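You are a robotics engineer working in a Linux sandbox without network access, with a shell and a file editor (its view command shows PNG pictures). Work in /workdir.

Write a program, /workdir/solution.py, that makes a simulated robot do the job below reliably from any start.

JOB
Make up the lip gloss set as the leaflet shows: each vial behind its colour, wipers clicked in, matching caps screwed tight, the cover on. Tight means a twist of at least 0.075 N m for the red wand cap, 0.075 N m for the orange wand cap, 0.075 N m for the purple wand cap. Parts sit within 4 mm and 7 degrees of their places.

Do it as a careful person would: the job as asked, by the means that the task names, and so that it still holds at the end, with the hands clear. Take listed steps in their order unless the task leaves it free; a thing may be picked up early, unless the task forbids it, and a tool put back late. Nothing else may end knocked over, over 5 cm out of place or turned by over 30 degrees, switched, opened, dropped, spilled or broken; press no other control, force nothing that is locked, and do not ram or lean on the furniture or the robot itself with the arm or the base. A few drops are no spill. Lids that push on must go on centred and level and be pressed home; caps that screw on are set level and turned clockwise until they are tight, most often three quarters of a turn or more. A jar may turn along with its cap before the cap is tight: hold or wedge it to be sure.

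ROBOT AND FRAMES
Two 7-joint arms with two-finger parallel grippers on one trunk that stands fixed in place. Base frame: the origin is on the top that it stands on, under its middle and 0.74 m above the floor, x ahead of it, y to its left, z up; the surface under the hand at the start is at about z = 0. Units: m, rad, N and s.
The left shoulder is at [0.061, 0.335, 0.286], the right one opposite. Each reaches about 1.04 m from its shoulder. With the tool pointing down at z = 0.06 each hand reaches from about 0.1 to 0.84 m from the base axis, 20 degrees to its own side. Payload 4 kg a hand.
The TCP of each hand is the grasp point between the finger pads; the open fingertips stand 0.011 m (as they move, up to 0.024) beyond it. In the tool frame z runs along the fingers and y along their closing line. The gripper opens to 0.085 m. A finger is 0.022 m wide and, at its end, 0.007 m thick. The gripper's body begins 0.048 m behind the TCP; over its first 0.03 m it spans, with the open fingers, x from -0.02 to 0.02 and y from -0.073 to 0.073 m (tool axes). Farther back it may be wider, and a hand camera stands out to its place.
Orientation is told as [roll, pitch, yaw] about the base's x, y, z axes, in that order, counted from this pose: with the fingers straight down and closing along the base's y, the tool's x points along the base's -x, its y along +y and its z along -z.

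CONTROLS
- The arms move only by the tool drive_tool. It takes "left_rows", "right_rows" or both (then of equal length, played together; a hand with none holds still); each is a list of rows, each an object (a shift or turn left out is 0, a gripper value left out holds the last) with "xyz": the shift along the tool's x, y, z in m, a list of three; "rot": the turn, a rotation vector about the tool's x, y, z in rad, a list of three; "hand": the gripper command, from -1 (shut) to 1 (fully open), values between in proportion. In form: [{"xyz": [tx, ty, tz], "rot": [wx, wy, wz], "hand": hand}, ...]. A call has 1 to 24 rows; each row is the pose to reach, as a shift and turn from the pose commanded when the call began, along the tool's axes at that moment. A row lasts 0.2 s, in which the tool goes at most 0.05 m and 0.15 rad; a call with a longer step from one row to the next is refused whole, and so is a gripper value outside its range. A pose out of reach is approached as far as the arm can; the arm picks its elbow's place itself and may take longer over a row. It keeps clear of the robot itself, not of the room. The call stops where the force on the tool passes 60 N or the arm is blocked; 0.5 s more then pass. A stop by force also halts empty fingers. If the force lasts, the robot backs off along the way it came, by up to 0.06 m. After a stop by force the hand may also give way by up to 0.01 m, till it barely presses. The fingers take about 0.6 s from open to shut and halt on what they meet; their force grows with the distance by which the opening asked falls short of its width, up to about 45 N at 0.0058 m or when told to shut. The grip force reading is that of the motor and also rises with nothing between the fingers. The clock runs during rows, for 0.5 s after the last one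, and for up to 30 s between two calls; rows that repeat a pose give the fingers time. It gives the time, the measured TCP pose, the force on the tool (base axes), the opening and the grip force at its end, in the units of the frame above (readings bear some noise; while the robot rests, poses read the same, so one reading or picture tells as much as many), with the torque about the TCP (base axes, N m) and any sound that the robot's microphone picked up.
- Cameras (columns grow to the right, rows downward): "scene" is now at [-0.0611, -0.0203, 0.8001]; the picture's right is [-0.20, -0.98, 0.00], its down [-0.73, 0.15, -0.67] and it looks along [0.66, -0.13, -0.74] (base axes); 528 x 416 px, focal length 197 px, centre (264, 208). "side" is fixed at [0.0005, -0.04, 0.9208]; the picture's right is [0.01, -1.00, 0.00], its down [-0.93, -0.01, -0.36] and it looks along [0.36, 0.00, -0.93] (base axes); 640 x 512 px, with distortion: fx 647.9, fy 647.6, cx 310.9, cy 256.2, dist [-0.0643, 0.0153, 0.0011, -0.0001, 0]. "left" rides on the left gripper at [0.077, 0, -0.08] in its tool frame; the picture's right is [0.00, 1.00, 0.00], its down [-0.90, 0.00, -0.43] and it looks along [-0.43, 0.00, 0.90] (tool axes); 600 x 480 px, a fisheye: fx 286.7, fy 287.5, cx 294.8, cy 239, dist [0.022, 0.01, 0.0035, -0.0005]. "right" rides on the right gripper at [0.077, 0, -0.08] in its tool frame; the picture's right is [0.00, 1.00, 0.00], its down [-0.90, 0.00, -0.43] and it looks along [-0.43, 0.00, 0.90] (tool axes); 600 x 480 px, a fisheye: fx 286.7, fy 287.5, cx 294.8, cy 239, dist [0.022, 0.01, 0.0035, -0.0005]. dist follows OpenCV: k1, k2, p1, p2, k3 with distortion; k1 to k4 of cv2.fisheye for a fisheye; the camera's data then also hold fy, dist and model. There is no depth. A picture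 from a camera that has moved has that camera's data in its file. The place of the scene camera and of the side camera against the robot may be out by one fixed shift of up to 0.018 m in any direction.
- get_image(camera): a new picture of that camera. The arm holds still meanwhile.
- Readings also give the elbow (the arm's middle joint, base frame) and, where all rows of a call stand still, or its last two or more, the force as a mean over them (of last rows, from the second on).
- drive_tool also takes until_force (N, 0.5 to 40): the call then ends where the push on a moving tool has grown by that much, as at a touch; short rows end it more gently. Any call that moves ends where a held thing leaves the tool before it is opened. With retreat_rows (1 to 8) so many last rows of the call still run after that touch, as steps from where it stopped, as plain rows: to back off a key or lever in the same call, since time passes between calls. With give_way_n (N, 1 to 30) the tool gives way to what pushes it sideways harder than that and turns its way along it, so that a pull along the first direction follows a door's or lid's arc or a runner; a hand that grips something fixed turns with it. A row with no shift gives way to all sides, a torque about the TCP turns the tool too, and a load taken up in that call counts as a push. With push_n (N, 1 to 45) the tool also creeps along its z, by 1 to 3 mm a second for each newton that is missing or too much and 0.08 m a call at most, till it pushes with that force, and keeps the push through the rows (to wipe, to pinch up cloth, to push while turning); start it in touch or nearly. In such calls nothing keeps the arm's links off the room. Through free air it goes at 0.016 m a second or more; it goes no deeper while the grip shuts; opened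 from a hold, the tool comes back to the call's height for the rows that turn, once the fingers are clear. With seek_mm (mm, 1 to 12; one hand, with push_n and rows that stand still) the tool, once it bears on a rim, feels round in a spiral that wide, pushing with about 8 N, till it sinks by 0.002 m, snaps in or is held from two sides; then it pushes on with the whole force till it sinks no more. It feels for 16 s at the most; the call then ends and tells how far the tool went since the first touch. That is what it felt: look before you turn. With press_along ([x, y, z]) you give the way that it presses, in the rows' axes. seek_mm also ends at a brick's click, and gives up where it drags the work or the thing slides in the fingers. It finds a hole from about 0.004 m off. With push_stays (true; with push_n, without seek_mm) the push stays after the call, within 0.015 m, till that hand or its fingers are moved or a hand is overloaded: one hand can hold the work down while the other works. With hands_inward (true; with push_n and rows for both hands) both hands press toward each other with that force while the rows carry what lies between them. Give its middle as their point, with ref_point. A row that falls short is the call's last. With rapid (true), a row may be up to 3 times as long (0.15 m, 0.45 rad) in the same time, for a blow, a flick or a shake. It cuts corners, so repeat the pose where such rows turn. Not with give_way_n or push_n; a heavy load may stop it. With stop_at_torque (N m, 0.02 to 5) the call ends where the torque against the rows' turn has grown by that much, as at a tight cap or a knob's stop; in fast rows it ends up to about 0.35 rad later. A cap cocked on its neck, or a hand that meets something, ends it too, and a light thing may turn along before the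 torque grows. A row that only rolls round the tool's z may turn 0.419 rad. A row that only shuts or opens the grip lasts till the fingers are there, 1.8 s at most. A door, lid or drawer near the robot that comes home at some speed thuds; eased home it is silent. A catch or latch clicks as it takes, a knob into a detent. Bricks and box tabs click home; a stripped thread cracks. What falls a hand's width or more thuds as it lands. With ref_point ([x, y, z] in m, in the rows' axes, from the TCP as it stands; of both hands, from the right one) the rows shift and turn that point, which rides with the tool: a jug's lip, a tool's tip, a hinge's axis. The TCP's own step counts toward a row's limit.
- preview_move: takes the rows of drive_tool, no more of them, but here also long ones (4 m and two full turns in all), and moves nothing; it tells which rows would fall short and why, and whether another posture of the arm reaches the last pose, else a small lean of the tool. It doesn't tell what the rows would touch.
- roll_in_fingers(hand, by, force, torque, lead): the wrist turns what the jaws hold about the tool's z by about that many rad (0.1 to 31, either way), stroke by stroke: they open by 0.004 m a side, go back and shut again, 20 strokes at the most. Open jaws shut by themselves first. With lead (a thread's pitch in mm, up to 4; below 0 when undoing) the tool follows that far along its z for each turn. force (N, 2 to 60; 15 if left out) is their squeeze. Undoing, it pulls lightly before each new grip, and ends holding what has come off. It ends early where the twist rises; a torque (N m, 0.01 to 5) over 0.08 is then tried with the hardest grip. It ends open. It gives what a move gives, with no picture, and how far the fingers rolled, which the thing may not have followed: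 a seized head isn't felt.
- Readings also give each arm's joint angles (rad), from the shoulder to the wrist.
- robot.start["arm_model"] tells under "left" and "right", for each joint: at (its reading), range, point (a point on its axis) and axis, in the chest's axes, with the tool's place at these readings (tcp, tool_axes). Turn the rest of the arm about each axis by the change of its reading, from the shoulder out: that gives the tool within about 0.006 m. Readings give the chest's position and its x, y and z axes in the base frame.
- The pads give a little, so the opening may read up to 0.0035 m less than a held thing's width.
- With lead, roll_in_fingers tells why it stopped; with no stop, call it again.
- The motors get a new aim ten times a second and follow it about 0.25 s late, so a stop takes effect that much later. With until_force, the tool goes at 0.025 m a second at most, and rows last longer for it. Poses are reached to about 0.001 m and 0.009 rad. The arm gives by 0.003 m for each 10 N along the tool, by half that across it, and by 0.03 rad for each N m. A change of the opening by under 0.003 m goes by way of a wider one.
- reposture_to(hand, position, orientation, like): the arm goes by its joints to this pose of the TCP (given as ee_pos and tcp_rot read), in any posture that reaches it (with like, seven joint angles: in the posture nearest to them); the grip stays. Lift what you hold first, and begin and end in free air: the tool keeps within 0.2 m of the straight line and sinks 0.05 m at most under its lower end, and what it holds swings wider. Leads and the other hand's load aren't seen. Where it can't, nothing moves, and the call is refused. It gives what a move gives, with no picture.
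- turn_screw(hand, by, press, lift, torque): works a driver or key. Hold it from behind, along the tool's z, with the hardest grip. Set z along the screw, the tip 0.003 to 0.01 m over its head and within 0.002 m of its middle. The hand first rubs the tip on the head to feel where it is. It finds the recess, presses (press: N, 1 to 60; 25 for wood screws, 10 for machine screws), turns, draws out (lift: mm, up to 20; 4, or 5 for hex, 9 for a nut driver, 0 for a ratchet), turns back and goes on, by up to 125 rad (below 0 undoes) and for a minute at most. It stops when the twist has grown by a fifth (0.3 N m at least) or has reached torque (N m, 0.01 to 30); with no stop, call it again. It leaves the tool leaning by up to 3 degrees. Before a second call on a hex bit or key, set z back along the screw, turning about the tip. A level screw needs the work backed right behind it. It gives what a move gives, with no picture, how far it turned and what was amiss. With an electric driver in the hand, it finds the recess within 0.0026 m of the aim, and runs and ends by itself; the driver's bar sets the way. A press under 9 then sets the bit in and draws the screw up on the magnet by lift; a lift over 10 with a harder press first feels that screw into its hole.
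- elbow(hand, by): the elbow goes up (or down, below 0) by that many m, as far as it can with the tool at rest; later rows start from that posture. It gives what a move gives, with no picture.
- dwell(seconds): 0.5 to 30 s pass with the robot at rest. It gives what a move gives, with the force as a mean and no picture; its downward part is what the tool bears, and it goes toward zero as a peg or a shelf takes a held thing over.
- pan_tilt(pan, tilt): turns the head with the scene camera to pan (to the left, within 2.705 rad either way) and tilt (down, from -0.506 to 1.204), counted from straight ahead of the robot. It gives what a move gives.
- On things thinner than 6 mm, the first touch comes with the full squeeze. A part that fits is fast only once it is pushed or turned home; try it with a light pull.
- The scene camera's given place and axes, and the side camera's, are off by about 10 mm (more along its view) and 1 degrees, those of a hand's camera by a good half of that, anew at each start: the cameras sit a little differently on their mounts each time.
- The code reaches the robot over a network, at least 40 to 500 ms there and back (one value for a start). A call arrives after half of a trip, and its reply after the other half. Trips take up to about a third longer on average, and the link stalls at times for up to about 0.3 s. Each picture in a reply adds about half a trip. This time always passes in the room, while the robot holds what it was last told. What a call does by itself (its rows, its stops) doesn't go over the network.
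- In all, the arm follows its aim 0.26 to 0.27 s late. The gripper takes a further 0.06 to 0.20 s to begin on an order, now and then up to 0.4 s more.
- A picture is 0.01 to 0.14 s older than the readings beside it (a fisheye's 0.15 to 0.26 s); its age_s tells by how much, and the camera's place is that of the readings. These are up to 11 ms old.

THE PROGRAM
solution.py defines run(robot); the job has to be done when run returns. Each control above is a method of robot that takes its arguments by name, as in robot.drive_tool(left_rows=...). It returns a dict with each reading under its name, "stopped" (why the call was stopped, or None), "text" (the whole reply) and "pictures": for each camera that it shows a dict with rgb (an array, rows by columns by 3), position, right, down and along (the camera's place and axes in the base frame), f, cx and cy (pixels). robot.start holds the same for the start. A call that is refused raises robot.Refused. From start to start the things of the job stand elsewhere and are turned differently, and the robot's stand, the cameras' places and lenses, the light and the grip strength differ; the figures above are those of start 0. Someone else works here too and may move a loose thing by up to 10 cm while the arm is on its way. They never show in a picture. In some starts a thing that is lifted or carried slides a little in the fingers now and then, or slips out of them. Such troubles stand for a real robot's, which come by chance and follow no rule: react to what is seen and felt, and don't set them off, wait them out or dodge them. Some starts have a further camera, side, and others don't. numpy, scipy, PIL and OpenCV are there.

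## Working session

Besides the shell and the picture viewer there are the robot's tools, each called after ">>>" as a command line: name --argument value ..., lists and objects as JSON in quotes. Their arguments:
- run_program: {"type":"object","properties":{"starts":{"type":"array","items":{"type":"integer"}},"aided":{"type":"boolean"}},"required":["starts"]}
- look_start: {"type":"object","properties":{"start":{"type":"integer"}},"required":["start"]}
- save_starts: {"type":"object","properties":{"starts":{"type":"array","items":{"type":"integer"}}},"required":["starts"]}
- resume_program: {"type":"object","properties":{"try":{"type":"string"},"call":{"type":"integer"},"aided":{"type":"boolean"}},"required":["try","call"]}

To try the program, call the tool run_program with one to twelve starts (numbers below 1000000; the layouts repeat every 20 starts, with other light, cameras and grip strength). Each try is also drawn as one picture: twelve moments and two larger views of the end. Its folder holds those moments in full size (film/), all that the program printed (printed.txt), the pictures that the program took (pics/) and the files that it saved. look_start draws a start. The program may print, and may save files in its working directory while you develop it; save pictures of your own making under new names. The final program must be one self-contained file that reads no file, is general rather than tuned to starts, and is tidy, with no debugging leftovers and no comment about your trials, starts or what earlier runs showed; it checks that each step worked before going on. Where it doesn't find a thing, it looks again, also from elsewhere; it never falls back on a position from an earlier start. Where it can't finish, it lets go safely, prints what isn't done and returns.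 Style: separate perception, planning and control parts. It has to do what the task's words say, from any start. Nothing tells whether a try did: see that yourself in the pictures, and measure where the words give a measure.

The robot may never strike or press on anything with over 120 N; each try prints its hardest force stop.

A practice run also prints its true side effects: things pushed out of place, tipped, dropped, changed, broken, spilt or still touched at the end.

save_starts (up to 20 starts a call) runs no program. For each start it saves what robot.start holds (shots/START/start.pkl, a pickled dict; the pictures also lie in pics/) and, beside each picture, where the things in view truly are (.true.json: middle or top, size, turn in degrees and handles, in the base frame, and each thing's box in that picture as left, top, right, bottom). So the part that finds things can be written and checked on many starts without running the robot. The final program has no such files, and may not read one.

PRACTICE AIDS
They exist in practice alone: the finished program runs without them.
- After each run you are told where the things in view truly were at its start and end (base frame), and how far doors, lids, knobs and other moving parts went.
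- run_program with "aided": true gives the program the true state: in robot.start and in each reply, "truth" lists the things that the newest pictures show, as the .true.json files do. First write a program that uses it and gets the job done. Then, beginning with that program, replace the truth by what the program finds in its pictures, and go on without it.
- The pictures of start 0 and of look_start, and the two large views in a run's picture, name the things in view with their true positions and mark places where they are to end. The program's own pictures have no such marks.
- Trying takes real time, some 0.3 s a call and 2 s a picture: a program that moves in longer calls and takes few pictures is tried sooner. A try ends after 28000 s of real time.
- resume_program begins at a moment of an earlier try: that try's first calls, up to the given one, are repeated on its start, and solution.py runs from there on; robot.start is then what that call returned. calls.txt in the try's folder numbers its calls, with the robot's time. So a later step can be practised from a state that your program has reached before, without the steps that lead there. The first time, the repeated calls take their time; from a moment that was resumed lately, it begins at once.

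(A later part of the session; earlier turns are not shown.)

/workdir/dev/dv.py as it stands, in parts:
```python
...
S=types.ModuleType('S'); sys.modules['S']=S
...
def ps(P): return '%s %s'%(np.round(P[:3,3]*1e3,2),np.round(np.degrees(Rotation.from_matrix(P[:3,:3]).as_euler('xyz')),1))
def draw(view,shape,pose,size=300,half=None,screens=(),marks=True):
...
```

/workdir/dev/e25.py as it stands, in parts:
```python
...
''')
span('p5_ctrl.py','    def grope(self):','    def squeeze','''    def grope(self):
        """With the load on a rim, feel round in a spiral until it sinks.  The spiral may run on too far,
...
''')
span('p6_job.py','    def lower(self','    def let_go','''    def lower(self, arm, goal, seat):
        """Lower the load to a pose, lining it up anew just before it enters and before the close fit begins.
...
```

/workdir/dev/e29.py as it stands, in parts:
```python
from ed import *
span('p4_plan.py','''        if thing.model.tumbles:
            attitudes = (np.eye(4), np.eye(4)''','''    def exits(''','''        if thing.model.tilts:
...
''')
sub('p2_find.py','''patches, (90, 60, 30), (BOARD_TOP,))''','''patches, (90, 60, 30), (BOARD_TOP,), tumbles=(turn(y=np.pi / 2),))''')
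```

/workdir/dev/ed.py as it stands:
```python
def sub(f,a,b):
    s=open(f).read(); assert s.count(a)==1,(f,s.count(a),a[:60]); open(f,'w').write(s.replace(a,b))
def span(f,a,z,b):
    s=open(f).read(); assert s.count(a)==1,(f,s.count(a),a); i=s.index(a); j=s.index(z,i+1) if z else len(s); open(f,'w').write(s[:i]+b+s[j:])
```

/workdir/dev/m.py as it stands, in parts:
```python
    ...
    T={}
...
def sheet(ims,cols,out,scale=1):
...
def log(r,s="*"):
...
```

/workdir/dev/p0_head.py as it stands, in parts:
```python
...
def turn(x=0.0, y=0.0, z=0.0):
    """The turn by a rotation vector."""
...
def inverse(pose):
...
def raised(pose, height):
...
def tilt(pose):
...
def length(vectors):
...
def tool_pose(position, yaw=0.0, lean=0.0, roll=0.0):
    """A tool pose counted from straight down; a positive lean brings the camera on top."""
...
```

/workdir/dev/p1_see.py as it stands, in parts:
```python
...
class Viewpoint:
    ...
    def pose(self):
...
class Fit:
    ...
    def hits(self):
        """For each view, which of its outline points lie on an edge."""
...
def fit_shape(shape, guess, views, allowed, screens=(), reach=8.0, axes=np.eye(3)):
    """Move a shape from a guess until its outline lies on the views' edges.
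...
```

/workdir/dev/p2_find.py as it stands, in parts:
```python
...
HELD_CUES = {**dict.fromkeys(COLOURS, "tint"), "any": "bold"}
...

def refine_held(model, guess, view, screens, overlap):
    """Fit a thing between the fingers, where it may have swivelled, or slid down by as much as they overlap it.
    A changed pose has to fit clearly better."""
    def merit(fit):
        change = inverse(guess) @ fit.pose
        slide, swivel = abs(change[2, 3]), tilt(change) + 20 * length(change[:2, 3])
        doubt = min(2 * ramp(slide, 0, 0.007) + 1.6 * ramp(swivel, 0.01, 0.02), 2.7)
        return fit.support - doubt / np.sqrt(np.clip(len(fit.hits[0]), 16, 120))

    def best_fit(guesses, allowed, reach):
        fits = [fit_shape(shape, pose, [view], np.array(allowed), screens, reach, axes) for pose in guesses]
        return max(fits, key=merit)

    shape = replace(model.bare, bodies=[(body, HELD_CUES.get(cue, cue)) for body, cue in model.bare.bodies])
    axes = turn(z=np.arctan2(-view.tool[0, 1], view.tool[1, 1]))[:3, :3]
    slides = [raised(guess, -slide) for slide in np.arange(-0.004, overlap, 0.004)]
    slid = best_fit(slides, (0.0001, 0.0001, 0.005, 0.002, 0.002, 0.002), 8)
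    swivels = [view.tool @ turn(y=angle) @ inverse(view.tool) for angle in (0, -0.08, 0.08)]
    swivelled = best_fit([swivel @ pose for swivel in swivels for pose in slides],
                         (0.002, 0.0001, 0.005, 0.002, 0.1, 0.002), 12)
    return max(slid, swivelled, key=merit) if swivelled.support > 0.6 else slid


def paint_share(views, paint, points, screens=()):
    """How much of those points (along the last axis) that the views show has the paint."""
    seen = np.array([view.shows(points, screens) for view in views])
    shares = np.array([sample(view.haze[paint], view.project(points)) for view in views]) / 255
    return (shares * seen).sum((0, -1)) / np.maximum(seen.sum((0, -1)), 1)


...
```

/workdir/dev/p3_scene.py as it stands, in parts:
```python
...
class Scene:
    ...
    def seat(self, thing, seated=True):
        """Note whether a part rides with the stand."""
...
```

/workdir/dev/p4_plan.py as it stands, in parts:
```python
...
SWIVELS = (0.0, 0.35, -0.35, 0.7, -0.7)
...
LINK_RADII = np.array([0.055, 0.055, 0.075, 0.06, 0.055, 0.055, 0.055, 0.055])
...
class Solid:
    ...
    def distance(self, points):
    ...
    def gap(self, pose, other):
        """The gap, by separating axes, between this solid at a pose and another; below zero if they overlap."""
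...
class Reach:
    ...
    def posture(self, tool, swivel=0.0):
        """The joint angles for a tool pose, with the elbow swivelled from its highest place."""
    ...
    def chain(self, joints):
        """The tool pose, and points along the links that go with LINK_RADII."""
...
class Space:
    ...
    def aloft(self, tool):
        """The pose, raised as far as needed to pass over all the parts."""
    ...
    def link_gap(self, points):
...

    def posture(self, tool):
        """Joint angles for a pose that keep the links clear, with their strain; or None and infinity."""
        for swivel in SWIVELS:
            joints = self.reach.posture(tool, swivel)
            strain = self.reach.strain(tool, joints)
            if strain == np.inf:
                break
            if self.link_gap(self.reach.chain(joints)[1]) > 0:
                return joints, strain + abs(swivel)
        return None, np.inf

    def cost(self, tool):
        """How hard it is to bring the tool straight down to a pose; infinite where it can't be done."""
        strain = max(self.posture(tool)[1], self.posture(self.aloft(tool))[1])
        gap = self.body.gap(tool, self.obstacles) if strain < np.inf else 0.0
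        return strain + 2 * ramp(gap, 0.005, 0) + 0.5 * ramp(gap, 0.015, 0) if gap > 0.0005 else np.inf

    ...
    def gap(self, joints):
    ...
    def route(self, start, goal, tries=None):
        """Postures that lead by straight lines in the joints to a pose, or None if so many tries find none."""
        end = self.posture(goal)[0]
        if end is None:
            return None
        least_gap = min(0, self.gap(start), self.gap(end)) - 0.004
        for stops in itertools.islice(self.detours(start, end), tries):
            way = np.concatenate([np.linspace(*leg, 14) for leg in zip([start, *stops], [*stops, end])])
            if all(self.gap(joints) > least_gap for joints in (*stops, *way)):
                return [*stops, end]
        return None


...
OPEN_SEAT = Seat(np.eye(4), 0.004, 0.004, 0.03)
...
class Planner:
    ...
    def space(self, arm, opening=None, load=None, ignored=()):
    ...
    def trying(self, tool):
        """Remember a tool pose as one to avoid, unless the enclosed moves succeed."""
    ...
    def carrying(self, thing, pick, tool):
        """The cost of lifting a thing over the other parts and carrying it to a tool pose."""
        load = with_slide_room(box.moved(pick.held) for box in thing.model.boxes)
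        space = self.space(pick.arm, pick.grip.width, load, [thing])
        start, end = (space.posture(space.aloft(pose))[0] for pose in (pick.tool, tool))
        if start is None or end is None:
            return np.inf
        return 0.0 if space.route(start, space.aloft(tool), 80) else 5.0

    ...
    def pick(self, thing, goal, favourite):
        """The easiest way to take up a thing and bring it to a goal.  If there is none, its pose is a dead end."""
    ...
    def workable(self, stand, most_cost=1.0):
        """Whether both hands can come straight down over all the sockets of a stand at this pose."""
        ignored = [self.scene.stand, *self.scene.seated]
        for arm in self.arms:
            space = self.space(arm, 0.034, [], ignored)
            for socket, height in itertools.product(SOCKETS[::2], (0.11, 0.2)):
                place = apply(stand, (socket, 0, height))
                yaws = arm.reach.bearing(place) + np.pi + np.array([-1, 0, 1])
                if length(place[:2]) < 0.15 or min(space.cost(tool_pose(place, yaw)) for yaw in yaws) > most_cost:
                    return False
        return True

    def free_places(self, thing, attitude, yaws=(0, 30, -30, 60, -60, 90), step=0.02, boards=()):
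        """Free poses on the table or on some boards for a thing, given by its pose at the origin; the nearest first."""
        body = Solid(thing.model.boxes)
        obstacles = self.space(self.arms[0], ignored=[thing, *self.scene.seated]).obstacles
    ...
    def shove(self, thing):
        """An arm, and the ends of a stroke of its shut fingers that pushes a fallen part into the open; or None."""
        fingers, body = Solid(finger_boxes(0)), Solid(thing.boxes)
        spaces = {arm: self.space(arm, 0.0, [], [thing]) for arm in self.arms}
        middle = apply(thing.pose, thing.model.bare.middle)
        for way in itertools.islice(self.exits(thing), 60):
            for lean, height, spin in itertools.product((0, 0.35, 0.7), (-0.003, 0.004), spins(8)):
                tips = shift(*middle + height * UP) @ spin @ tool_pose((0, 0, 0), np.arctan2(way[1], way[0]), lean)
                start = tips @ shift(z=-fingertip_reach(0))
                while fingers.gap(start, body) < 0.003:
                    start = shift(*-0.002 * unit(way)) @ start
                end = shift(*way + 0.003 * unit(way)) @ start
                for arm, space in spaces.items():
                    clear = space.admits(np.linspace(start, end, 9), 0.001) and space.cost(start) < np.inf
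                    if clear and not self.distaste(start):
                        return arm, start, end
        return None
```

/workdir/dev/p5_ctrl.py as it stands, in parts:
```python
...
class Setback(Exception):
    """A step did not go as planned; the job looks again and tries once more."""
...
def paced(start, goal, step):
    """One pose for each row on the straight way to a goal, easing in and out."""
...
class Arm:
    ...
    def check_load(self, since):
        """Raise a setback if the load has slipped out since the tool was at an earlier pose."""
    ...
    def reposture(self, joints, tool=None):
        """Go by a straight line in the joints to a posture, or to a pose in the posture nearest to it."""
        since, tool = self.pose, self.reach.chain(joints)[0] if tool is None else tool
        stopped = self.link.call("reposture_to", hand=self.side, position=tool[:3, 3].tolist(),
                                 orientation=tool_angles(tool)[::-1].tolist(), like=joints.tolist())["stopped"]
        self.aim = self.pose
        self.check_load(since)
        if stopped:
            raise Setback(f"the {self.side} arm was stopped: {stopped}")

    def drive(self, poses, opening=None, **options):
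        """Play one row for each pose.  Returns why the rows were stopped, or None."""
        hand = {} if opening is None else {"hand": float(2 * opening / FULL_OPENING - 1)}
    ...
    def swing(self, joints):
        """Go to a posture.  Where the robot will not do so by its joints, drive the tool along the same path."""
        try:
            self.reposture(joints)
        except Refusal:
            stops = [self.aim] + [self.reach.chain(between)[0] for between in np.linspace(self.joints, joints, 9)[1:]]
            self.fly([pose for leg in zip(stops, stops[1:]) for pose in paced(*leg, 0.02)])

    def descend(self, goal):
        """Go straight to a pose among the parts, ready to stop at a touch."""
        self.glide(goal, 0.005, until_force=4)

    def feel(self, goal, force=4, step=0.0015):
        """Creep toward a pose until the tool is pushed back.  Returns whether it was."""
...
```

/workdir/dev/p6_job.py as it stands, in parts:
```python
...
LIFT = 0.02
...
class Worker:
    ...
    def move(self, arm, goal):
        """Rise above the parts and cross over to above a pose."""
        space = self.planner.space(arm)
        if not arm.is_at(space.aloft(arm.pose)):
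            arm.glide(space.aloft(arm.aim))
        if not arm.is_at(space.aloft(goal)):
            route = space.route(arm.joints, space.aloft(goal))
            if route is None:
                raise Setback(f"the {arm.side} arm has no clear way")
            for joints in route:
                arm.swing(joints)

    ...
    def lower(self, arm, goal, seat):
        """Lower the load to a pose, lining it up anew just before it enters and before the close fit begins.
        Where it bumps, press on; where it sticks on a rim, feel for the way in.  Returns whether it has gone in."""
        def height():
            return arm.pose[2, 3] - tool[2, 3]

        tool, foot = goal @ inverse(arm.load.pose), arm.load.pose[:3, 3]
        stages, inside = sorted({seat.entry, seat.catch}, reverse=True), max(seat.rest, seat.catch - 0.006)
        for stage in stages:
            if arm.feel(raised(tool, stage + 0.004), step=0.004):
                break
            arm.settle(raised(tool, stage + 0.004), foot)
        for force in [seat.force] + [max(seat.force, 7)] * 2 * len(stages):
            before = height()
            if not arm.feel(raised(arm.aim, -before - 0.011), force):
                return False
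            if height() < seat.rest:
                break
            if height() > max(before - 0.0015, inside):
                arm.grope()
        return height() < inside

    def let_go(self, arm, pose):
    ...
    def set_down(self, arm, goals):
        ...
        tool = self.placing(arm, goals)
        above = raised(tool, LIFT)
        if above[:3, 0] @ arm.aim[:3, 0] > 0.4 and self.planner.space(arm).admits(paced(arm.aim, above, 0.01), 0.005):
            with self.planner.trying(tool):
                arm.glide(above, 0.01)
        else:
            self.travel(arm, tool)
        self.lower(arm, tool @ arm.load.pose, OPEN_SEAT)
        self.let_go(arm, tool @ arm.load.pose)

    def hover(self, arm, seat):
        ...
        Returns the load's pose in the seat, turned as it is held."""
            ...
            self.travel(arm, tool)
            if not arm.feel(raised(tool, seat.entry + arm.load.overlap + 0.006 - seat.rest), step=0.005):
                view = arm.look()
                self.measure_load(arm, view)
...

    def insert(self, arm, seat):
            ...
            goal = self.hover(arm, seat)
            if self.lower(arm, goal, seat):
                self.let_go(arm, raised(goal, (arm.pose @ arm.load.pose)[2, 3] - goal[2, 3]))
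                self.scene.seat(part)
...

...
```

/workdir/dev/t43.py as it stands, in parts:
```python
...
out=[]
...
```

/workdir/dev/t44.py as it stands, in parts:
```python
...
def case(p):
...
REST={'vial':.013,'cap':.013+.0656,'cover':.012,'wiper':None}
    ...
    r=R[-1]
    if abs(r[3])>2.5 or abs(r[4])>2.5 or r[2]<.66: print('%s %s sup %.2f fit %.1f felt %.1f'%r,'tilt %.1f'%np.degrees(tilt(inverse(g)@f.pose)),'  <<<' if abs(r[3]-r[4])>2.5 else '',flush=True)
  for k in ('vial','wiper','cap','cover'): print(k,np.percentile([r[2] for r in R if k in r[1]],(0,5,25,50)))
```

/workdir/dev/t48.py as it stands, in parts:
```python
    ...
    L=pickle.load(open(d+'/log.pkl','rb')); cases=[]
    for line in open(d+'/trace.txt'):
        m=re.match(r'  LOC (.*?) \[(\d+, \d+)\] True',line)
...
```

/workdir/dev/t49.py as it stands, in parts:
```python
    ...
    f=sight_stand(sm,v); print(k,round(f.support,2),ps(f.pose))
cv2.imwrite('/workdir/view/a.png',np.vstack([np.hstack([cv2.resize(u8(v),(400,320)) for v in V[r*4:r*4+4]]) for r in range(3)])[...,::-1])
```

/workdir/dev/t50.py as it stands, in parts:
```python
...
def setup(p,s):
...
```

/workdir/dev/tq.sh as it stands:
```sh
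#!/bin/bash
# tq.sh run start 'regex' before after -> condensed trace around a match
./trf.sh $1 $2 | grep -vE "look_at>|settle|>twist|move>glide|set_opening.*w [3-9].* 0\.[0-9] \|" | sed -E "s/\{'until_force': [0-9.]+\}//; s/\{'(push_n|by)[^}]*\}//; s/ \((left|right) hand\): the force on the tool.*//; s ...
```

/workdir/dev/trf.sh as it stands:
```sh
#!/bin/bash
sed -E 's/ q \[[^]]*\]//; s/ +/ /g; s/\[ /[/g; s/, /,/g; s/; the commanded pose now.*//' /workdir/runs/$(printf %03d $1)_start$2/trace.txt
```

```bash
cd /workdir/dev; ./tq.sh 38 56 "does not go in" 38 2
```

```text
#160 insert>hover>move>swing>reposture L [277.5 29. 193.3] [0.002,-0.005,0.017] F [0.0,-0.5,-0.6] T [0.03,0.0,0.0] w 22.0 20.0 | 
#161 insert>hover>feel  L [277. 29.6 120.5] [-0.005,-0.004,0.009] F [-0.5,1.0,1.1] T [0.02,-0.01,-0.02] w 22.0 20.2 | 
#162 fit_vial>insert>hover>look PIC 46
 HELD orange vial sup 0.86/59 moved [-0. 0.2 -0.9] [0. 0. -0.] ERR [0.5 -0.4 -0.2] yaw -89.0 tilt 0
 CONF stand True sup 0.86/204 [277.9 29.6 0. ] [0. 0. 0.7] ERR [-0.1 -0.4 0. ] yaw 1.0 tilt 0
#163 insert>lower>feel  L [277.2 30.5 92.2] [-0.005,-0.004,0.009] F [0.1,-0.3,-0.4] T [0.02,-0.01,0.01] w 22.0 20.2 | 
#166 insert>lower>feel  L [277.2 29.7 70. ] [-0.005,-0.004,0.009] F [-0.2,-0.6,-0.3] T [0.03,-0.04,0.0] w 22.0 20.0 | stopped in row 19
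 LOC orange vial [47,48] True sup 0.94 0.2s [277.9 29.3 12.5] [-0. 0. -0.1] ERR [-0.1 0.3 -0.5] yaw -89.0 tilt 0
 LOC purple vial [49,50] True sup 0.75 1.9s [329.2 369.9 9. ] [-0. -0. 97.1] ERR [0.2 -0.1 -0. ] yaw 97.0 tilt 0
#177 fetch>take>move>swing>reposture L [330. 370.3 150.1] [0.0,-0.002,-3.016] F [0.2,-0.9,-0.7] T [-0.02,-0.02,0.0] w 33.7 0.0 | 
#179 fetch>take>descend>glide>fly  L [328.7 369.3 115.4] [0.0,-0.003,-3.016] F [0.0,-0.1,0.3] T [0.0,0.0,0.03] w 37.3 0.0 | 
#180 fit_vial>fetch>take>look PIC 51
 CONF purple vial True sup 0.67/90 [329.2 369.9 9. ] [-0. -0. 97.2] ERR [0.2 -0.1 -0. ] yaw 97.0 tilt 0
#181 fetch>take>descend>glide>fly  L [327.5 369.7 64.3] [0.0,-0.003,-3.016] F [-0.2,-0.6,-0.3] T [0.03,-0.02,0.0] w 37.3 0.1 | 
#183 fetch>take>grasp>squeeze>set_opening L [329.8 369.8 65.4] [0.0,-0.002,-3.025] F [-0.7,-0.1,0.0] T [0.0,-0.03,-0.01] w 21.7 26.8 | 
#184 fetch>take>grasp>squeeze>set_opening L [329.8 369.8 65.4] [0.0,-0.002,-3.025] F [-0.5,-0.8,0.0] T [0.0,0.0,0.0] w 21.7 20.6 | 
#185 fetch>take>glide>fly L [330.2 370.2 85.4] [0.0,-0.002,-3.016] F [-0.5,-0.5,-0.6] T [0.02,-0.04,-0.01] w 21.7 18.2 | 
#187 insert>hover>move>swing>reposture L [320.1 30.3 193.5] [0.005,-0.002,-3.134] F [-0.8,-0.1,-0.5] T [0.0,0.0,0.0] w 21.7 18.1 | 
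#188 insert>hover>feel  L [320.3 31.4 119.7] [-0.004,-0.002,-3.134] F [0.3,-0.3,-0.5] T [0.01,-0.03,0.04] w 21.7 18.5 | 
#189 fit_vial>insert>hover>look PIC 52
 HELD purple vial sup 0.55/56 moved [0.1 0. 0.3] [0. -0. 0.] ERR [-0.3 -0.5 18.6] yaw 91.0 tilt 4
 CONF stand True sup 0.63/134 [277.6 30.3 0. ] [0. 0. 0.4] ERR [-0.4 0.3 -0. ] yaw 1.0 tilt 0
#190 insert>lower>feel  L [320. 31.7 105.3] [-0.004,-0.002,-3.134] F [-0.4,-1.2,0.2] T [0.04,-0.01,0.02] w 21.7 18.8 | stopped in row 7
#191 insert>lower>feel  L [320.1 31.6 105.3] [-0.004,-0.002,-3.134] F [-0.1,0.3,0.7] T [0.02,0.03,0.01] w 21.7 18.4 | stopped in row 4
#192 insert>lower>grope  L [320.4 29.7 87.8] [0.01,-0.019,-3.133] F [-0.4,0.7,1.6] T [-0.01,0.02,-0.03] w 21.7 18.3 | went: [0.0002,-0.0015,-0.0174] / stopped in row 2 (left hand): it sank and bears again,or is
#197 insert>lower>feel  L [321.3 30.6 87.3] [-0.001,-0.002,-3.135] F [-0.4,-2.0,-0.8] T [-0.14,0.02,0.02] w 21.7 18.1 | stopped in row 7
#198 insert>lower>feel  L [321. 30.6 87.3] [-0.003,0.007,-3.134] F [-0.6,-2.5,0.0] T [-0.18,0.05,0.07] w 21.7 17.7 | stopped in row 5
#199 insert>lower>grope  L [323.7 37.6 86.3] [-0.01,-0.007,-3.114] F [-6.4,0.2,7.4] T [-0.01,0.25,0.06] w 21.7 18.2 | went: [0.0024,0.0073,-0.0012]
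#205 insert>hover>feel  L [320.3 30.6 119.7] [0.007,-0.01,-3.135] F [0.1,-0.3,-0.5] T [-0.01,0.01,0.02] w 21.7 17.8 | 
#206 fit_vial>insert>hover>look PIC 53
 HELD purple vial sup 0.55/56 moved [0.1 -0. -0.4] [-0. 0. 0.] ERR [2.5 0.5 16.2] yaw 90.0 tilt 3
 CONF stand True sup 0.44/140 [277.6 30.3 0. ] [0. 0. 0.4] ERR [1.6 -0.7 -0. ] yaw 0.0 tilt 0
#207 insert>lower>feel  L [320.1 30.9 102.5] [0.007,-0.01,-3.135] F [-0.3,0.6,0.0] T [0.02,0.05,-0.01] w 21.7 18.5 | stopped in row 8
#208 insert>lower>feel  L [320.3 30.9 102.5] [0.007,-0.01,-3.135] F [-0.9,0.0,1.2] T [0.02,-0.01,0.0] w 21.7 18.4 | stopped in row 4
#209 insert>lower>grope  L [322.7 31.7 86.2] [0.021,-0.007,3.138] F [-0.4,-0.1,0.4] T [0.01,-0.04,0.05] w 21.7 17.8 | went: [0.002,0.0014,-0.0162] / stopped in row 2 (left hand): it sank and bears again,or is h
#211 insert>lower>feel  L [322. 30.7 85.9] [0.003,-0.002,-3.14] F [-0.4,0.9,1.6] T [-0.01,-0.05,-0.04] w 21.7 18.0 | stopped in row 6
#212 insert>lower>feel  L [321.8 30.9 85.8] [0.005,-0.003,-3.135] F [1.3,-0.2,0.6] T [-0.02,-0.07,-0.01] w 21.7 18.4 | stopped in row 5
#213 insert>lower>grope  L [318.1 41.7 84.6] [0.016,-0.016,-3.133] F [-2.8,-5.8,4.4] T [-0.25,0.16,0.15] w 21.7 18.3 | went: [-0.0038,0.0105,-0.0011]
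 SETBACK the purple vial does not go in
#219 set_down>move>swing>reposture L [329.8 370.3 193.5] [-0.002,-0.005,-3.016] F [0.4,0.1,0.1] T [-0.01,-0.01,0.0] w 21.7 18.5 | 
#220 set_down>lower>feel  L [330.1 369.6 101.6] [0.0,0.002,-3.018] F [1.1,0.4,-0.5] T [0.0,0.0,-0.02] w 21.7 18.7 | 
```

```bash
cd /workdir/dev; grep -c "leant" ../runs/*/trace.txt | grep -v ":0"; grep -c "EXC reposture" ../runs/0[23]*/trace.txt | grep -v ":0" | sed 's/..\/runs\///; s/\/trace.txt//' | tr '\n' ' '; cat > t56.py <<'E'
from dv import *
import t44
L=log(38,56); ims=[]
for k in (46,52,53):
    v,th,g,scr,over=t44.case(L[k])
    f=S.refine_held(th.model,g,v,scr,over)
    shape=replace(th.model.bare, bodies=[(body, HELD_CUES.get(cue, cue)) for body, cue in th.model.bare.bodies])
    ims.append(draw(v,shape,f.pose,450,110))
    print(k,over,f.support,len(f.hits[0]))
    for sl in (.012,.016,.02,.024):
      for a in (0,-.08,.08):
        axes = turn(z=np.arctan2(-v.tool[0, 1], v.tool[1, 1]))[:3, :3]
        h=fit_shape(shape,v.tool@turn(y=a)@inverse(v.tool)@raised(g,-sl),[v],np.array((0.002, 0.0001, 0.005, 0.002, 0.1, 0.002)),scr,12,axes)
        if k==52: print('  ',sl,a,round(h.support,2),len(h.hits[0]),ps(inverse(g)@h.pose))
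sheet(ims,3,'/workdir/view/a.png')
E
ls /tmp/held.pkl && python t56.py
```

```text
../runs/010_start14/trace.txt:1
../runs/011_start0/trace.txt:2
../runs/011_start13/trace.txt:1
../runs/011_start9/trace.txt:2
../runs/012_start13/trace.txt:7
../runs/012_start6/trace.txt:2
../runs/038_start74/trace.txt:11
021_start13:1 022_start13:2 022_start5:1 022_start6:1 022_start7:1 022_start9:3 023_start0:1 023_start11:1 023_start13:1 023_start8:1 023_start9:2 031_start71:1 036_start71:1 038_start56:1 038_start74:1 /tmp/held.pkl
46 0.026978408258297004 0.864406779661017 59
52 0.027393096053440272 0.5535714285714286 56
   0.012 0 0.59 68 [  0.02  -3.1  -16.88] [-5.2 -0.   0. ]
   0.012 -0.08 0.59 51 [ 0.02  5.99 -8.23] [ 7. -0.  0.]
   0.012 0.08 0.56 68 [ -0.    -3.37 -16.09] [-4.7 -0.   0. ]
   0.016 0 0.58 67 [  0.01  -1.86 -19.39] [-3.2 -0.   0. ]
   0.016 -0.08 0.51 47 [ -0.06   9.37 -14.52] [10.8 -0.  -0. ]
   0.016 0.08 0.58 65 [ -0.01  -2.23 -18.37] [-2.5 -0.   0. ]
   0.02 0 0.61 66 [  0.    -1.76 -19.71] [-3.4 -0.   0. ]
   0.02 -0.08 0.59 66 [  0.01  -1.08 -21.61] [-4.6 -0.   0. ]
   0.02 0.08 0.58 65 [ -0.01  -2.16 -18.61] [-2.6 -0.   0. ]
   0.024 0 0.59 66 [  0.    -1.57 -20.29] [-3.7 -0.   0. ]
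   0.024 -0.08 0.61 66 [  0.01  -0.97 -21.97] [-4.9 -0.   0. ]
   0.024 0.08 0.48 65 [ -0.01  -1.83 -18.89] [-0.5  0.  -0. ]
53 0.027732416610701117 0.5535714285714286 56
```

View /workdir/view/a.png

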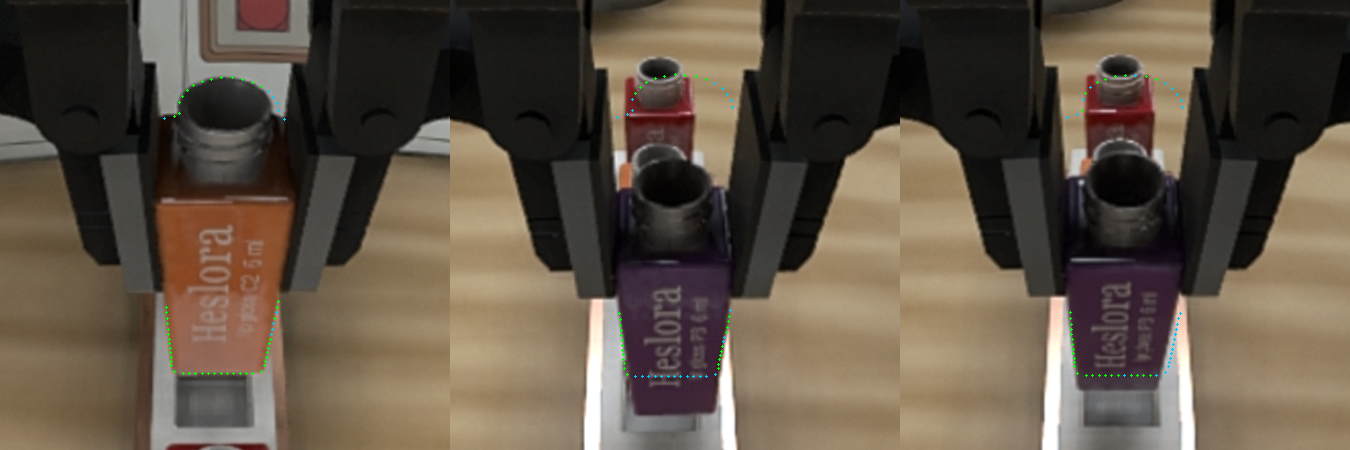

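```bash
cd /workdir/dev; cat > t56.py <<'E'
from dv import *
import t44
L=log(38,56); ims=[]
for k in (52,53):
    v,th,g,scr,over=t44.case(L[k])
    for base in (th.model.bare,th.model.standing):
        shape=replace(base, bodies=[(body, HELD_CUES.get(cue, cue)) for body, cue in th.model.bare.bodies])
        axes = turn(z=np.arctan2(-v.tool[0, 1], v.tool[1, 1]))[:3, :3]
        h=fit_shape(shape,raised(g,-.02 if k==52 else -.016),[v],np.array((0.002, 0.0001, 0.005, 0.002, 0.1, 0.002)),scr,12,axes)
        print(round(h.support,2),len(h.hits[0]),ps(inverse(g)@h.pose)); ims.append(draw(v,shape,h.pose,400,85))
sheet(ims,4,'/workdir/view/a.png')
E
python t56.py; grep -h "HELD.*vial" ../runs/03[678]*/trace.txt | sed -E 's/.*sup ([0-9.]+).*/\1/' | sort -n | tr '\n' ' '; echo; grep -h "HELD.*cap" ../runs/03[678]*/trace.txt | sed -E 's/.*sup ([0-9.]+).*/\1/' | sort -n | head -20| tr '\n' ' '; echo;  grep -h "HELD.*wiper" ../runs/03[678]*/trace.txt | sed -E 's/.*sup ([0-9.]+).*/\1/' | sort -n | head -20| tr '\n' ' '; echo;  grep -h "HELD.*cover" ../runs/03[678]*/trace.txt | sed -E 's/.*sup ([0-9.]+).*/\1/' | sort -n | head -20| tr '\n' ' '
```

```text
0.61 66 [  0.    -1.76 -19.71] [-3.4 -0.   0. ]
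0.5 86 [ -0.    -1.69 -19.92] [-3.5 -0.   0. ]
0.78 60 [ -0.02   4.77 -18.92] [ 0.1  0.  -0. ]
0.72 79 [ -0.01   5.64 -20.37] [ 2.3 -0.  -0. ]
0.55 0.55 0.63 0.63 0.65 0.67 0.73 0.75 0.75 0.76 0.76 0.79 0.81 0.83 0.83 0.83 0.84 0.84 0.85 0.85 0.85 0.86 0.86 0.86 0.86 0.87 0.88 0.88 0.89 0.90 0.90 0.90 0.91 0.91 0.92 0.92 0.92 0.92 0.93 0.93 0.94 0.94 0.94 0.94 0.94 0.94 0.95 0.96 0.98 0.98 0.98 1.00 1.00 1.00 
0.48 0.49 0.53 0.53 0.55 0.57 0.60 0.61 0.61 0.63 0.64 0.65 0.65 0.65 0.66 0.69 0.71 0.73 0.74 0.76 
0.62 0.63 0.65 0.65 0.67 0.68 0.69 0.69 0.70 0.72 0.72 0.75 0.76 0.77 0.78 0.79 0.79 0.80 0.80 0.81 
0.69 0.74 0.74 0.76 0.76 0.79 0.79 0.80 0.83 0.84 0.87 0.88 0.90 0.94 
```

View /workdir/view/a.png

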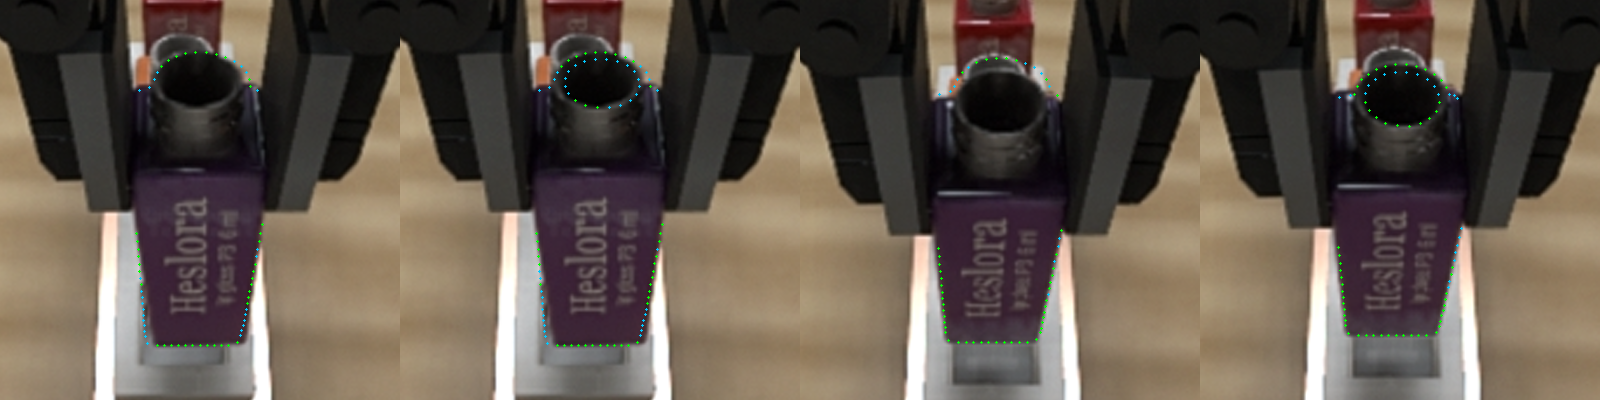

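```bash
cd /workdir/dev; cat t43.py | head -40; cat > t57.py <<'E'
from dv import *
import t44
from multiprocessing import Pool
src=open('p2_find.py').read(); src=src[src.index('def refine_held'):src.index('def paint_share')]
H=list(t44.H); L=log(38,56)
for k in (52,53): H.append(dict(L[k],tag='56/%d'%k,z=.0873))
H=[p for p in H if p['held'][0].endswith(('vial','cap')) and p['z'] is not None]
VAR={'base':src,'roll':src.replace('(0.002, 0.0001, 0.005, 0.002, 0.1, 0.002)','(0.002, 0.0003, 0.005, 0.02, 0.1, 0.002)')}
VAR['roll2']=VAR['roll'].replace('0.02), 2.7)','0.02), 2.0)')
VAR['roll3']=VAR['roll'].replace('(0.0001, 0.0001, 0.005, 0.002, 0.002, 0.002)','(0.0001, 0.0003, 0.005, 0.02, 0.002, 0.002)')
def one(p):
    v,th,g,scr,over=t44.case(p); true=v.tool[2,3]-p['z']+t44.REST[th.model.kind]; out=[]
    for n,s in VAR.items():
        exec(s,S.__dict__); f=S.refine_held(th.model,g,v,scr,over); E=inverse(g)@f.pose
        out.append(((f.pose[2,3]-true)*1e3,np.degrees(tilt(E)),length(E[:2,3])*1e3,f.support))
    return p['tag'],th.name,(true-g[2,3])*1e3,np.array(out)
with Pool(2) as P: R=P.map(one,H)
print(len(R))
for t,n,d,o in R:
    if abs(o[:,0]).max()>2.5 or o[:,1].max()>1.2 or o[:,2].max()>1: print(t,n,'felt %.1f'%d,' | '.join('e%.1f t%.1f s%.1f %.2f'%tuple(x) for x in o))
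E
time OMP_NUM_THREADS=1 timeout 400 python t57.py
```

```text
# held fits against the slide that the hand felt (height at release)
from dv import *
import re
out=[]
for d in sorted(glob.glob('/workdir/runs/02[3-9]_*')+glob.glob('/workdir/runs/031_*')):
    if not os.path.exists(d+'/log.pkl'): continue
    L=pickle.load(open(d+'/log.pkl','rb')); T=open(d+'/trace.txt').read().split('\n')
    for i,p in enumerate(L):
        if not p['who'].endswith('hover>look'): continue
        k=next(n for n,l in enumerate(T) if l.startswith('#%d '%p['call']))
        z=None
        for l in T[k+1:]:
            if 'PIC' in l: break
            if 'release' in l:
                m=re.search(r'[LR] \[\s*([-\d.]+)\s+([-\d.]+)\s+([-\d.]+)\s*\]',l); z=float(m[3])/1e3; break
        out.append(dict(p,tag=d.split('/')[-1]+':%d'%i,z=z))
pickle.dump(out,open('/tmp/held.pkl','wb')); print(len(out))
real	6m40.047s
user	0m0.520s
sys	0m0.289s
```

```bash
pkill -f t57.py; cd /workdir/dev; python - <<'E'
s=open('t57.py').read()
s=s[:s.index('with Pool')]+'''
H=[p for p in H if p['held'][0].endswith('vial')][::-1]
print(len(H),flush=True); del VAR['roll3'],VAR['roll']
for i,p in enumerate(H[int(sys.argv[1])::2]):
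    t0=time.time(); t,n,d,o=one(p)
    if i<1 or abs(o[:,0]).max()>2.5 or o[:,1].max()>1.2 or o[:,2].max()>1: print(i,'%.1fs'%(time.time()-t0),t,n,'felt %.1f'%d,' | '.join('e%.1f t%.1f s%.1f %.2f'%tuple(x) for x in o),flush=True)
print('done')
'''
open('t57.py','w').write(s)
E
for k in 0 1; do OMP_NUM_THREADS=1 timeout 400 python t57.py $k > /tmp/o57_$k.txt 2>&1 & done; sleep 25; cat /tmp/o57_*.txt
```

```text
128
0 2.4s 56/53 purple vial felt -18.2 e17.8 t0.0 s0.1 0.55 | e-0.3 t0.5 s4.6 0.95
128
0 2.6s 56/52 purple vial felt -17.9 e18.2 t0.0 s0.1 0.55 | e-3.2 t4.2 s1.6 0.97
3 2.7s 031_start71:25 red vial felt -0.2 e-0.1 t0.0 s0.1 0.60 | e-3.8 t1.9 s1.5 0.93
```

```bash
cd /workdir/dev; grep -h "leant" ../runs/01[012]*/trace.txt | sed -E 's/ +/ /g; s/\[ /[/g; s/, /,/g; s/ [TF] \[[^]]*\]//g' | cut -c1-230 | head -16; cat > t58.py <<'E'
from t50 import *
L=log(38,74); sc,arms,pl=setup(L[65],74); a=arms[1]; print(ps(sc.leaflet.pose))
sp=pl.space(a,.022,[])
for z in (.2,.113,.098,.077):
    T=tool_pose((.265,.091,z),2.166,-.785,0)
    for sw in (0,.35,-.35):
        j=a.reach.posture(T,sw); P=a.reach.chain(j)[1]; print(z,sw,j,np.round((sp.obstacles.distance(P)-LINK_RADII)*1e3),np.round(P[2]*1e3))
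E
python t58.py;  cat /tmp/o57_*.txt
```

```text
#20 t=64 travel>follow R [230.2 -48.8 208.3] [0.013,-0.042,-0.121] w 85.4 0.1 q [0.1 0.5 -1.4 2. 0.6 1.1 1.3] | the right upper arm leant on something,up to 73 N / hardest press of base,trunk or arm so far: 72 N / stopped in row 1
#144 t=228 drop>travel>follow L [271.8 484.3 176.4] [0.007,-0.609,-2.456] w 22.1 27.1 q [-0.7 0.5 -0.1 1.8 0. 1.4 -0. ] | the left forearm leant on something,up to 64 N / hardest press of base,trunk or arm so far: 44 N / stopped i
#146 t=233 drop>travel>follow L [433.7 197.3 94.7] [0.0,0.004,-3.051] w 36.6 0.1 q [0.1 0.5 -0.3 2. 0.2 0.7 -0.7] | the left forearm leant on something,up to 7 N / heard: thud / hardest press of base,trunk or arm so far: 44 N
#1 t=5 follow L [308.4 462.6 265.6] [0.005,0.009,0.01] w 85.2 0.1 q [1.4 -0.7 1.2 2. 0.6 1.4 2.7] | the left upper arm leant on something,up to 32 N / stopped in row 19 (left hand): the arm was blocked (upper arm on something outs
#135 t=238 drop>travel>follow L [254.5 513.7 176. ] [0.003,-0.689,-2.396] w 22.2 20.6 q [-1.1 0.7 -0.6 1.7 0.2 1.5 -0.3] | the left forearm leant on something,up to 23 N / stopped in row 15 (left hand): the arm was blocked (forear
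#137 t=243 drop>travel>follow L [351.6 273.8 95.5] [0.0,0.004,2.825] w 36.2 0.0 q [-0.4 0.5 -0.8 2.3 0.6 0.6 -0.5] | the left forearm leant on something,up to 9 N / heard: thud
#1 t=3 rp>reposture {'hand': 'left'} L [388.2 26.9 331.2] [-0.014,0.009,0.324] w 85.2 0.1 q [0.8 0.3 0.1 1.4 -0. 1.4 2.1] | the left forearm leant on something,up to 41 N / hardest press of base,trunk or arm so far: 36 N / stopped
#2 t=9 rp>reposture {'hand': 'right'} R [310.4 -419.6 169.9] [0.001,0.002,1.998] w 85.3 0.1 q [-0.3 0.1 0.1 2.3 -0. 0.8 -0.8] | the left forearm leant on something,up to 11 N / hardest press of base,trunk or arm so far: 36 N
#3 t=11 set_opening L [388. 26.7 331.3] [-0.014,0.009,0.321] w 35.8 0.1 q [0.8 0.3 0.1 1.4 -0. 1.4 2.1] | the left forearm leant on something,up to 14 N / hardest press of base,trunk or arm so far: 36 N
#4 t=13 rp>reposture {'hand': 'left'} L [391.6 33.3 319.7] [-0.023,0.018,0.473] w 35.8 0.1 q [0.8 0.3 0.1 1.4 -0. 1.4 2. ] | the left forearm leant on something,up to 43 N / hardest press of base,trunk or arm so far: 36 N / stoppe
#5 t=19 follow L [391.5 194.5 160.8] [-0.002,0.014,2.117] w 35.8 0.0 q [0.7 0.3 0.4 2. -0.2 0.8 0.8] | the left forearm leant on something,up to 14 N / hardest press of base,trunk or arm so far: 36 N
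#22 t=74 rp>reposture {'hand': 'left'} L [290. 515.5 171. ] [-0.133,-0.476,-2.26] w 35.8 0.0 q [-0.6 0.5 0. 1.8 0. 1.3 -0.2] | the left forearm leant on something,up to 37 N / hardest press of base,trunk or arm so far: 36 N / stop
#23 t=76 rp>reposture {'hand': 'left'} L [309.9 420.2 170.4] [-0.002,-0.002,-2.004] w 35.8 0.1 q [-0.4 0.1 -0. 2.3 0. 0.8 -0.8] | the left forearm leant on something,up to 9 N / hardest press of base,trunk or arm so far: 36 N
#21 t=69 rp>reposture {'hand': 'left'} L [296.9 487.1 172.1] [-0.138,-0.356,-2.208] w 36.4 0.0 q [-0.6 0.4 0. 1.9 0. 1.2 -0.3] | the left forearm leant on something,up to 35 N / hardest press of base,trunk or arm so far: 35 N / st
#22 t=71 rp>reposture {'hand': 'left'} L [310.3 419.8 170.4] [0.0,0.002,-2.002] w 36.4 0.0 q [-0.4 0.1 -0. 2.3 0. 0.8 -0.8] | the left forearm leant on something,up to 10 N / hardest press of base,trunk or arm so far: 35 N
[348. 126.   0.] [ 0.  0. -1.]
0.2 0 [ 0.63  0.5  -0.    1.93 -1.01  0.99 -0.9 ] [119.  95.  32.  20.  33.  71. 119. 117.] [ 221. -212.  656.]
0.2 0.35 [ 0.18  0.57 -0.64  1.93 -0.69  0.74 -1.18] [122.  59. -31. -10.  34.  78. 122. 117.] [ 284. -289.  640.]
0.2 -0.35 [ 1.08  0.57  0.64  1.93 -1.21  1.28 -0.75] [119. 101.  69.  65.  60.  81. 122. 117.] [ 167. -128.  640.]
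0.113 0 [ 0.63  0.68 -0.    2.   -1.18  0.87 -0.63] [110.  79. -15.  29.  85. 141. 111.  60.] [ 274. -173.  613.]
0.113 0.35 [ 0.27  0.75 -0.53  2.   -0.86  0.59 -0.88] [116.  62. -30.  38.  95. 146. 101.  60.] [ 335. -254.  595.]
0.113 -0.35 [ 0.99  0.75  0.53  2.   -1.36  1.18 -0.51] [111. 109.  46.  65. 101. 148. 118.  60.] [216. -90. 595.]
0.098 0 [ 0.63  0.72 -0.    2.   -1.21  0.86 -0.58] [109.  79. -17.  37.  96. 154. 101.  53.] [ 283. -167.  603.]
0.098 0.35 [ 0.28  0.78 -0.51  2.   -0.9   0.57 -0.83] [115.  67. -20.  48. 107. 140.  90.  53.] [ 344. -248.  585.]
0.098 -0.35 [ 0.98  0.78  0.51  2.   -1.38  1.17 -0.47] [110. 112.  42.  69. 111. 161. 108.  53.] [224. -84. 585.]
0.077 0 [ 0.63  0.77 -0.    2.   -1.25  0.84 -0.51] [108.  82. -15.  51. 113. 138.  88.  42.] [ 296. -157.  589.]
0.077 0.35 [ 0.3   0.83 -0.48  2.   -0.95  0.54 -0.74] [114.  75.  -6.  64. 124. 123.  77.  42.] [ 356. -239.  571.]
0.077 -0.35 [ 0.97  0.83  0.48  2.   -1.42  1.16 -0.42] [109. 116.  40.  78. 127. 151.  96.  42.] [236. -75. 571.]
128
0 2.4s 56/53 purple vial felt -18.2 e17.8 t0.0 s0.1 0.55 | e-0.3 t0.5 s4.6 0.95
128
0 2.6s 56/52 purple vial felt -17.9 e18.2 t0.0 s0.1 0.55 | e-3.2 t4.2 s1.6 0.97
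3 2.7s 031_start71:25 red vial felt -0.2 e-0.1 t0.0 s0.1 0.60 | e-3.8 t1.9 s1.5 0.93
9 2.3s 029_start65:25 red vial felt 0.6 e-1.5 t0.0 s0.1 0.70 | e-5.0 t2.4 s1.6 0.95
```

```bash
cd /workdir/dev; cat > e30.py <<'E'
from ed import *
span('p4_plan.py','''    def posture(self, tool):
        """Joint angles for a pose that keep''','''        gap = self.body.gap(tool, self.obstacles) if strain''','''    def posture(self, *tools):
        """Joint angles for the first of some poses, with a swivel of the elbow that keeps the links clear
        at all of them, and the greatest strain; or None and infinity."""
        for swivel in SWIVELS:
            postures = [self.reach.posture(tool, swivel) for tool in tools]
            strain = max(map(self.reach.strain, tools, postures))
            if strain == np.inf:
                break
            if all(self.link_gap(self.reach.chain(joints)[1]) > 0 for joints in postures):
                return postures[0], strain + abs(swivel)
        return None, np.inf

    def posture_above(self, tool):
        """The posture aloft from which the tool can come straight down to a pose, and its strain."""
        return self.posture(*np.linspace(self.aloft(tool), tool, 3))

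    def cost(self, tool):
        """How hard it is to bring the tool straight down to a pose; infinite where it can't be done."""
        strain = self.posture_above(tool)[1]
''')
sub('p4_plan.py','''        """Postures that lead by straight lines in the joints to a pose, or None if so many tries find none."""
        end = self.posture(goal)[0]''','''        """Postures that lead by straight lines in the joints to above a pose, or None if so many tries find none."""
        end = self.posture_above(goal)[0]''')
sub('p4_plan.py','space.posture(space.aloft(pose))[0] for pose in (pick.tool, tool)','space.posture_above(pose)[0] for pose in (pick.tool, tool)')
sub('p4_plan.py','space.route(start, space.aloft(tool), 80)','space.route(start, tool, 80)')
sub('p6_job.py','space.route(arm.joints, space.aloft(goal))','space.route(arm.joints, goal)')
sub('p5_ctrl.py','''        """Go to a posture.  Where the robot will not do so by its joints, drive the tool along the same path."""''',
'''        """Go to a posture.  Where the robot will not do so by its joints, drive the tool along the same path
        and set the elbow afterward."""''')
sub('p5_ctrl.py','''for pose in paced(*leg, 0.02)])
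''','''for pose in paced(*leg, 0.02)])
            if length(self.reach.chain(self.joints)[1] - self.reach.chain(joints)[1]).max() > 0.03:
                with suppress(Refusal):
                    self.reposture(joints)
''')
sub('p5_ctrl.py','''            self.check_load(since)
            if stopped:
                return stopped
''','''            self.check_load(since)
            if "until_force" in options and "leant on" in reply["text"]:
                raise Setback(f"the {self.side} arm brushed against something on its way down")
            if stopped:
                return stopped
''')
sub('p6_job.py','''            if not arm.feel(raised(tool, seat.entry + arm.load.overlap + 0.006 - seat.rest), step=0.005):
''','''            with self.planner.trying(tool):
                bumped = arm.feel(raised(tool, seat.entry + arm.load.overlap + 0.006 - seat.rest), step=0.005)
            if not bumped:
''')
sub('p6_job.py','''            if self.lower(arm, goal, seat):
                self.let_go''','''            with self.planner.trying(goal @ inverse(arm.load.pose)):
                inside = self.lower(arm, goal, seat)
            if inside:
                self.let_go''')
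sub('p6_job.py','''        Where it bumps, press on; where it sticks on a rim, feel for the way in.  Returns whether it has gone in."""''',
'''        Where it bumps, press on; where it sticks on a rim, feel for the way in.  A load that touches early
        and then sinks by the seat's whole depth has slid in the fingers.  Returns whether it has gone in."""''')
sub('p6_job.py','''        for force in [seat.force] + [max(seat.force, 7)] * 2 * len(stages):
''','''        early = height() - seat.entry
        for force in [seat.force] + [max(seat.force, 7)] * 2 * len(stages):
''')
sub('p6_job.py','''                return False
            if height() < seat.rest:
''','''                return False
            if early > 0.006 and abs(height() - early) < 0.003 < seat.entry / 2:
                arm.load.pose = inverse(arm.pose) @ raised(arm.pose @ arm.load.pose, -early)
                return True
            if height() < seat.rest:
''')
E
python e30.py; cat /tmp/o57_*.txt
```

```text
128
0 2.4s 56/53 purple vial felt -18.2 e17.8 t0.0 s0.1 0.55 | e-0.3 t0.5 s4.6 0.95
128
0 2.6s 56/52 purple vial felt -17.9 e18.2 t0.0 s0.1 0.55 | e-3.2 t4.2 s1.6 0.97
3 2.7s 031_start71:25 red vial felt -0.2 e-0.1 t0.0 s0.1 0.60 | e-3.8 t1.9 s1.5 0.93
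9 2.3s 029_start65:25 red vial felt 0.6 e-1.5 t0.0 s0.1 0.70 | e-5.0 t2.4 s1.6 0.95
```

```bash
cd /workdir/dev; python - <<'E'
from ed import *
sub('p6_job.py',' < 0.003 < seat.entry / 2:',' < 0.003:')
sub('p6_job.py','''        self.lower(arm, tool @ arm.load.pose, OPEN_SEAT)
        self.let_go(arm, tool @ arm.load.pose)
''','''        self.lower(arm, goal, OPEN_SEAT)
        self.let_go(arm, goal)
''')
sub('p6_job.py','''        above = raised(tool, LIFT)
''','''        goal, above = tool @ arm.load.pose, raised(tool, LIFT)
''')
E
sleep 100; cat /tmp/o57_*.txt
```

```text
128
0 2.4s 56/53 purple vial felt -18.2 e17.8 t0.0 s0.1 0.55 | e-0.3 t0.5 s4.6 0.95
21 2.5s 026_start59:33 orange vial felt -0.6 e-1.3 t0.0 s0.1 0.63 | e-3.4 t1.0 s1.3 0.93
39 3.4s 025_start49:31 orange vial felt -1.9 e-1.1 t0.0 s0.1 0.63 | e-4.5 t1.4 s2.0 0.92
55 2.6s 023_start2:52 purple vial felt 1.5 e-1.1 t0.0 s0.1 0.62 | e-2.7 t0.6 s1.4 0.95
56 3.4s 023_start2:40 red vial felt 0.4 e-1.0 t0.4 s0.8 0.93 | e-1.5 t2.3 s0.9 0.94
128
0 2.6s 56/52 purple vial felt -17.9 e18.2 t0.0 s0.1 0.55 | e-3.2 t4.2 s1.6 0.97
3 2.7s 031_start71:25 red vial felt -0.2 e-0.1 t0.0 s0.1 0.60 | e-3.8 t1.9 s1.5 0.93
9 2.3s 029_start65:25 red vial felt 0.6 e-1.5 t0.0 s0.1 0.70 | e-5.0 t2.4 s1.6 0.95
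21 2.7s 026_start59:27 red vial felt -18.7 e-5.8 t0.8 s1.1 0.91 | e-4.8 t0.2 s0.9 0.89
23 2.7s 026_start51744:52 purple vial felt -0.2 e0.5 t0.0 s0.0 0.43 | e-1.4 t1.4 s1.2 0.91
24 2.9s 026_start51744:40 red vial felt 0.4 e0.7 t0.0 s0.0 0.38 | e-1.7 t0.9 s1.7 0.99
29 2.5s 025_start56:37 purple vial felt 0.6 e-0.7 t0.1 s0.1 0.66 | e-3.6 t2.4 s1.6 0.95
35 2.7s 025_start51:37 purple vial felt -0.7 e0.1 t0.8 s1.3 0.98 | e-2.2 t0.8 s2.1 1.00
41 3.4s 024_start47:37 purple vial felt -0.2 e-1.0 t0.0 s0.1 0.69 | e-4.0 t1.9 s1.8 0.95
55 3.9s 023_start2:46 orange vial felt 0.5 e-0.6 t0.1 s0.4 0.84 | e-1.1 t1.7 s0.8 0.94
```

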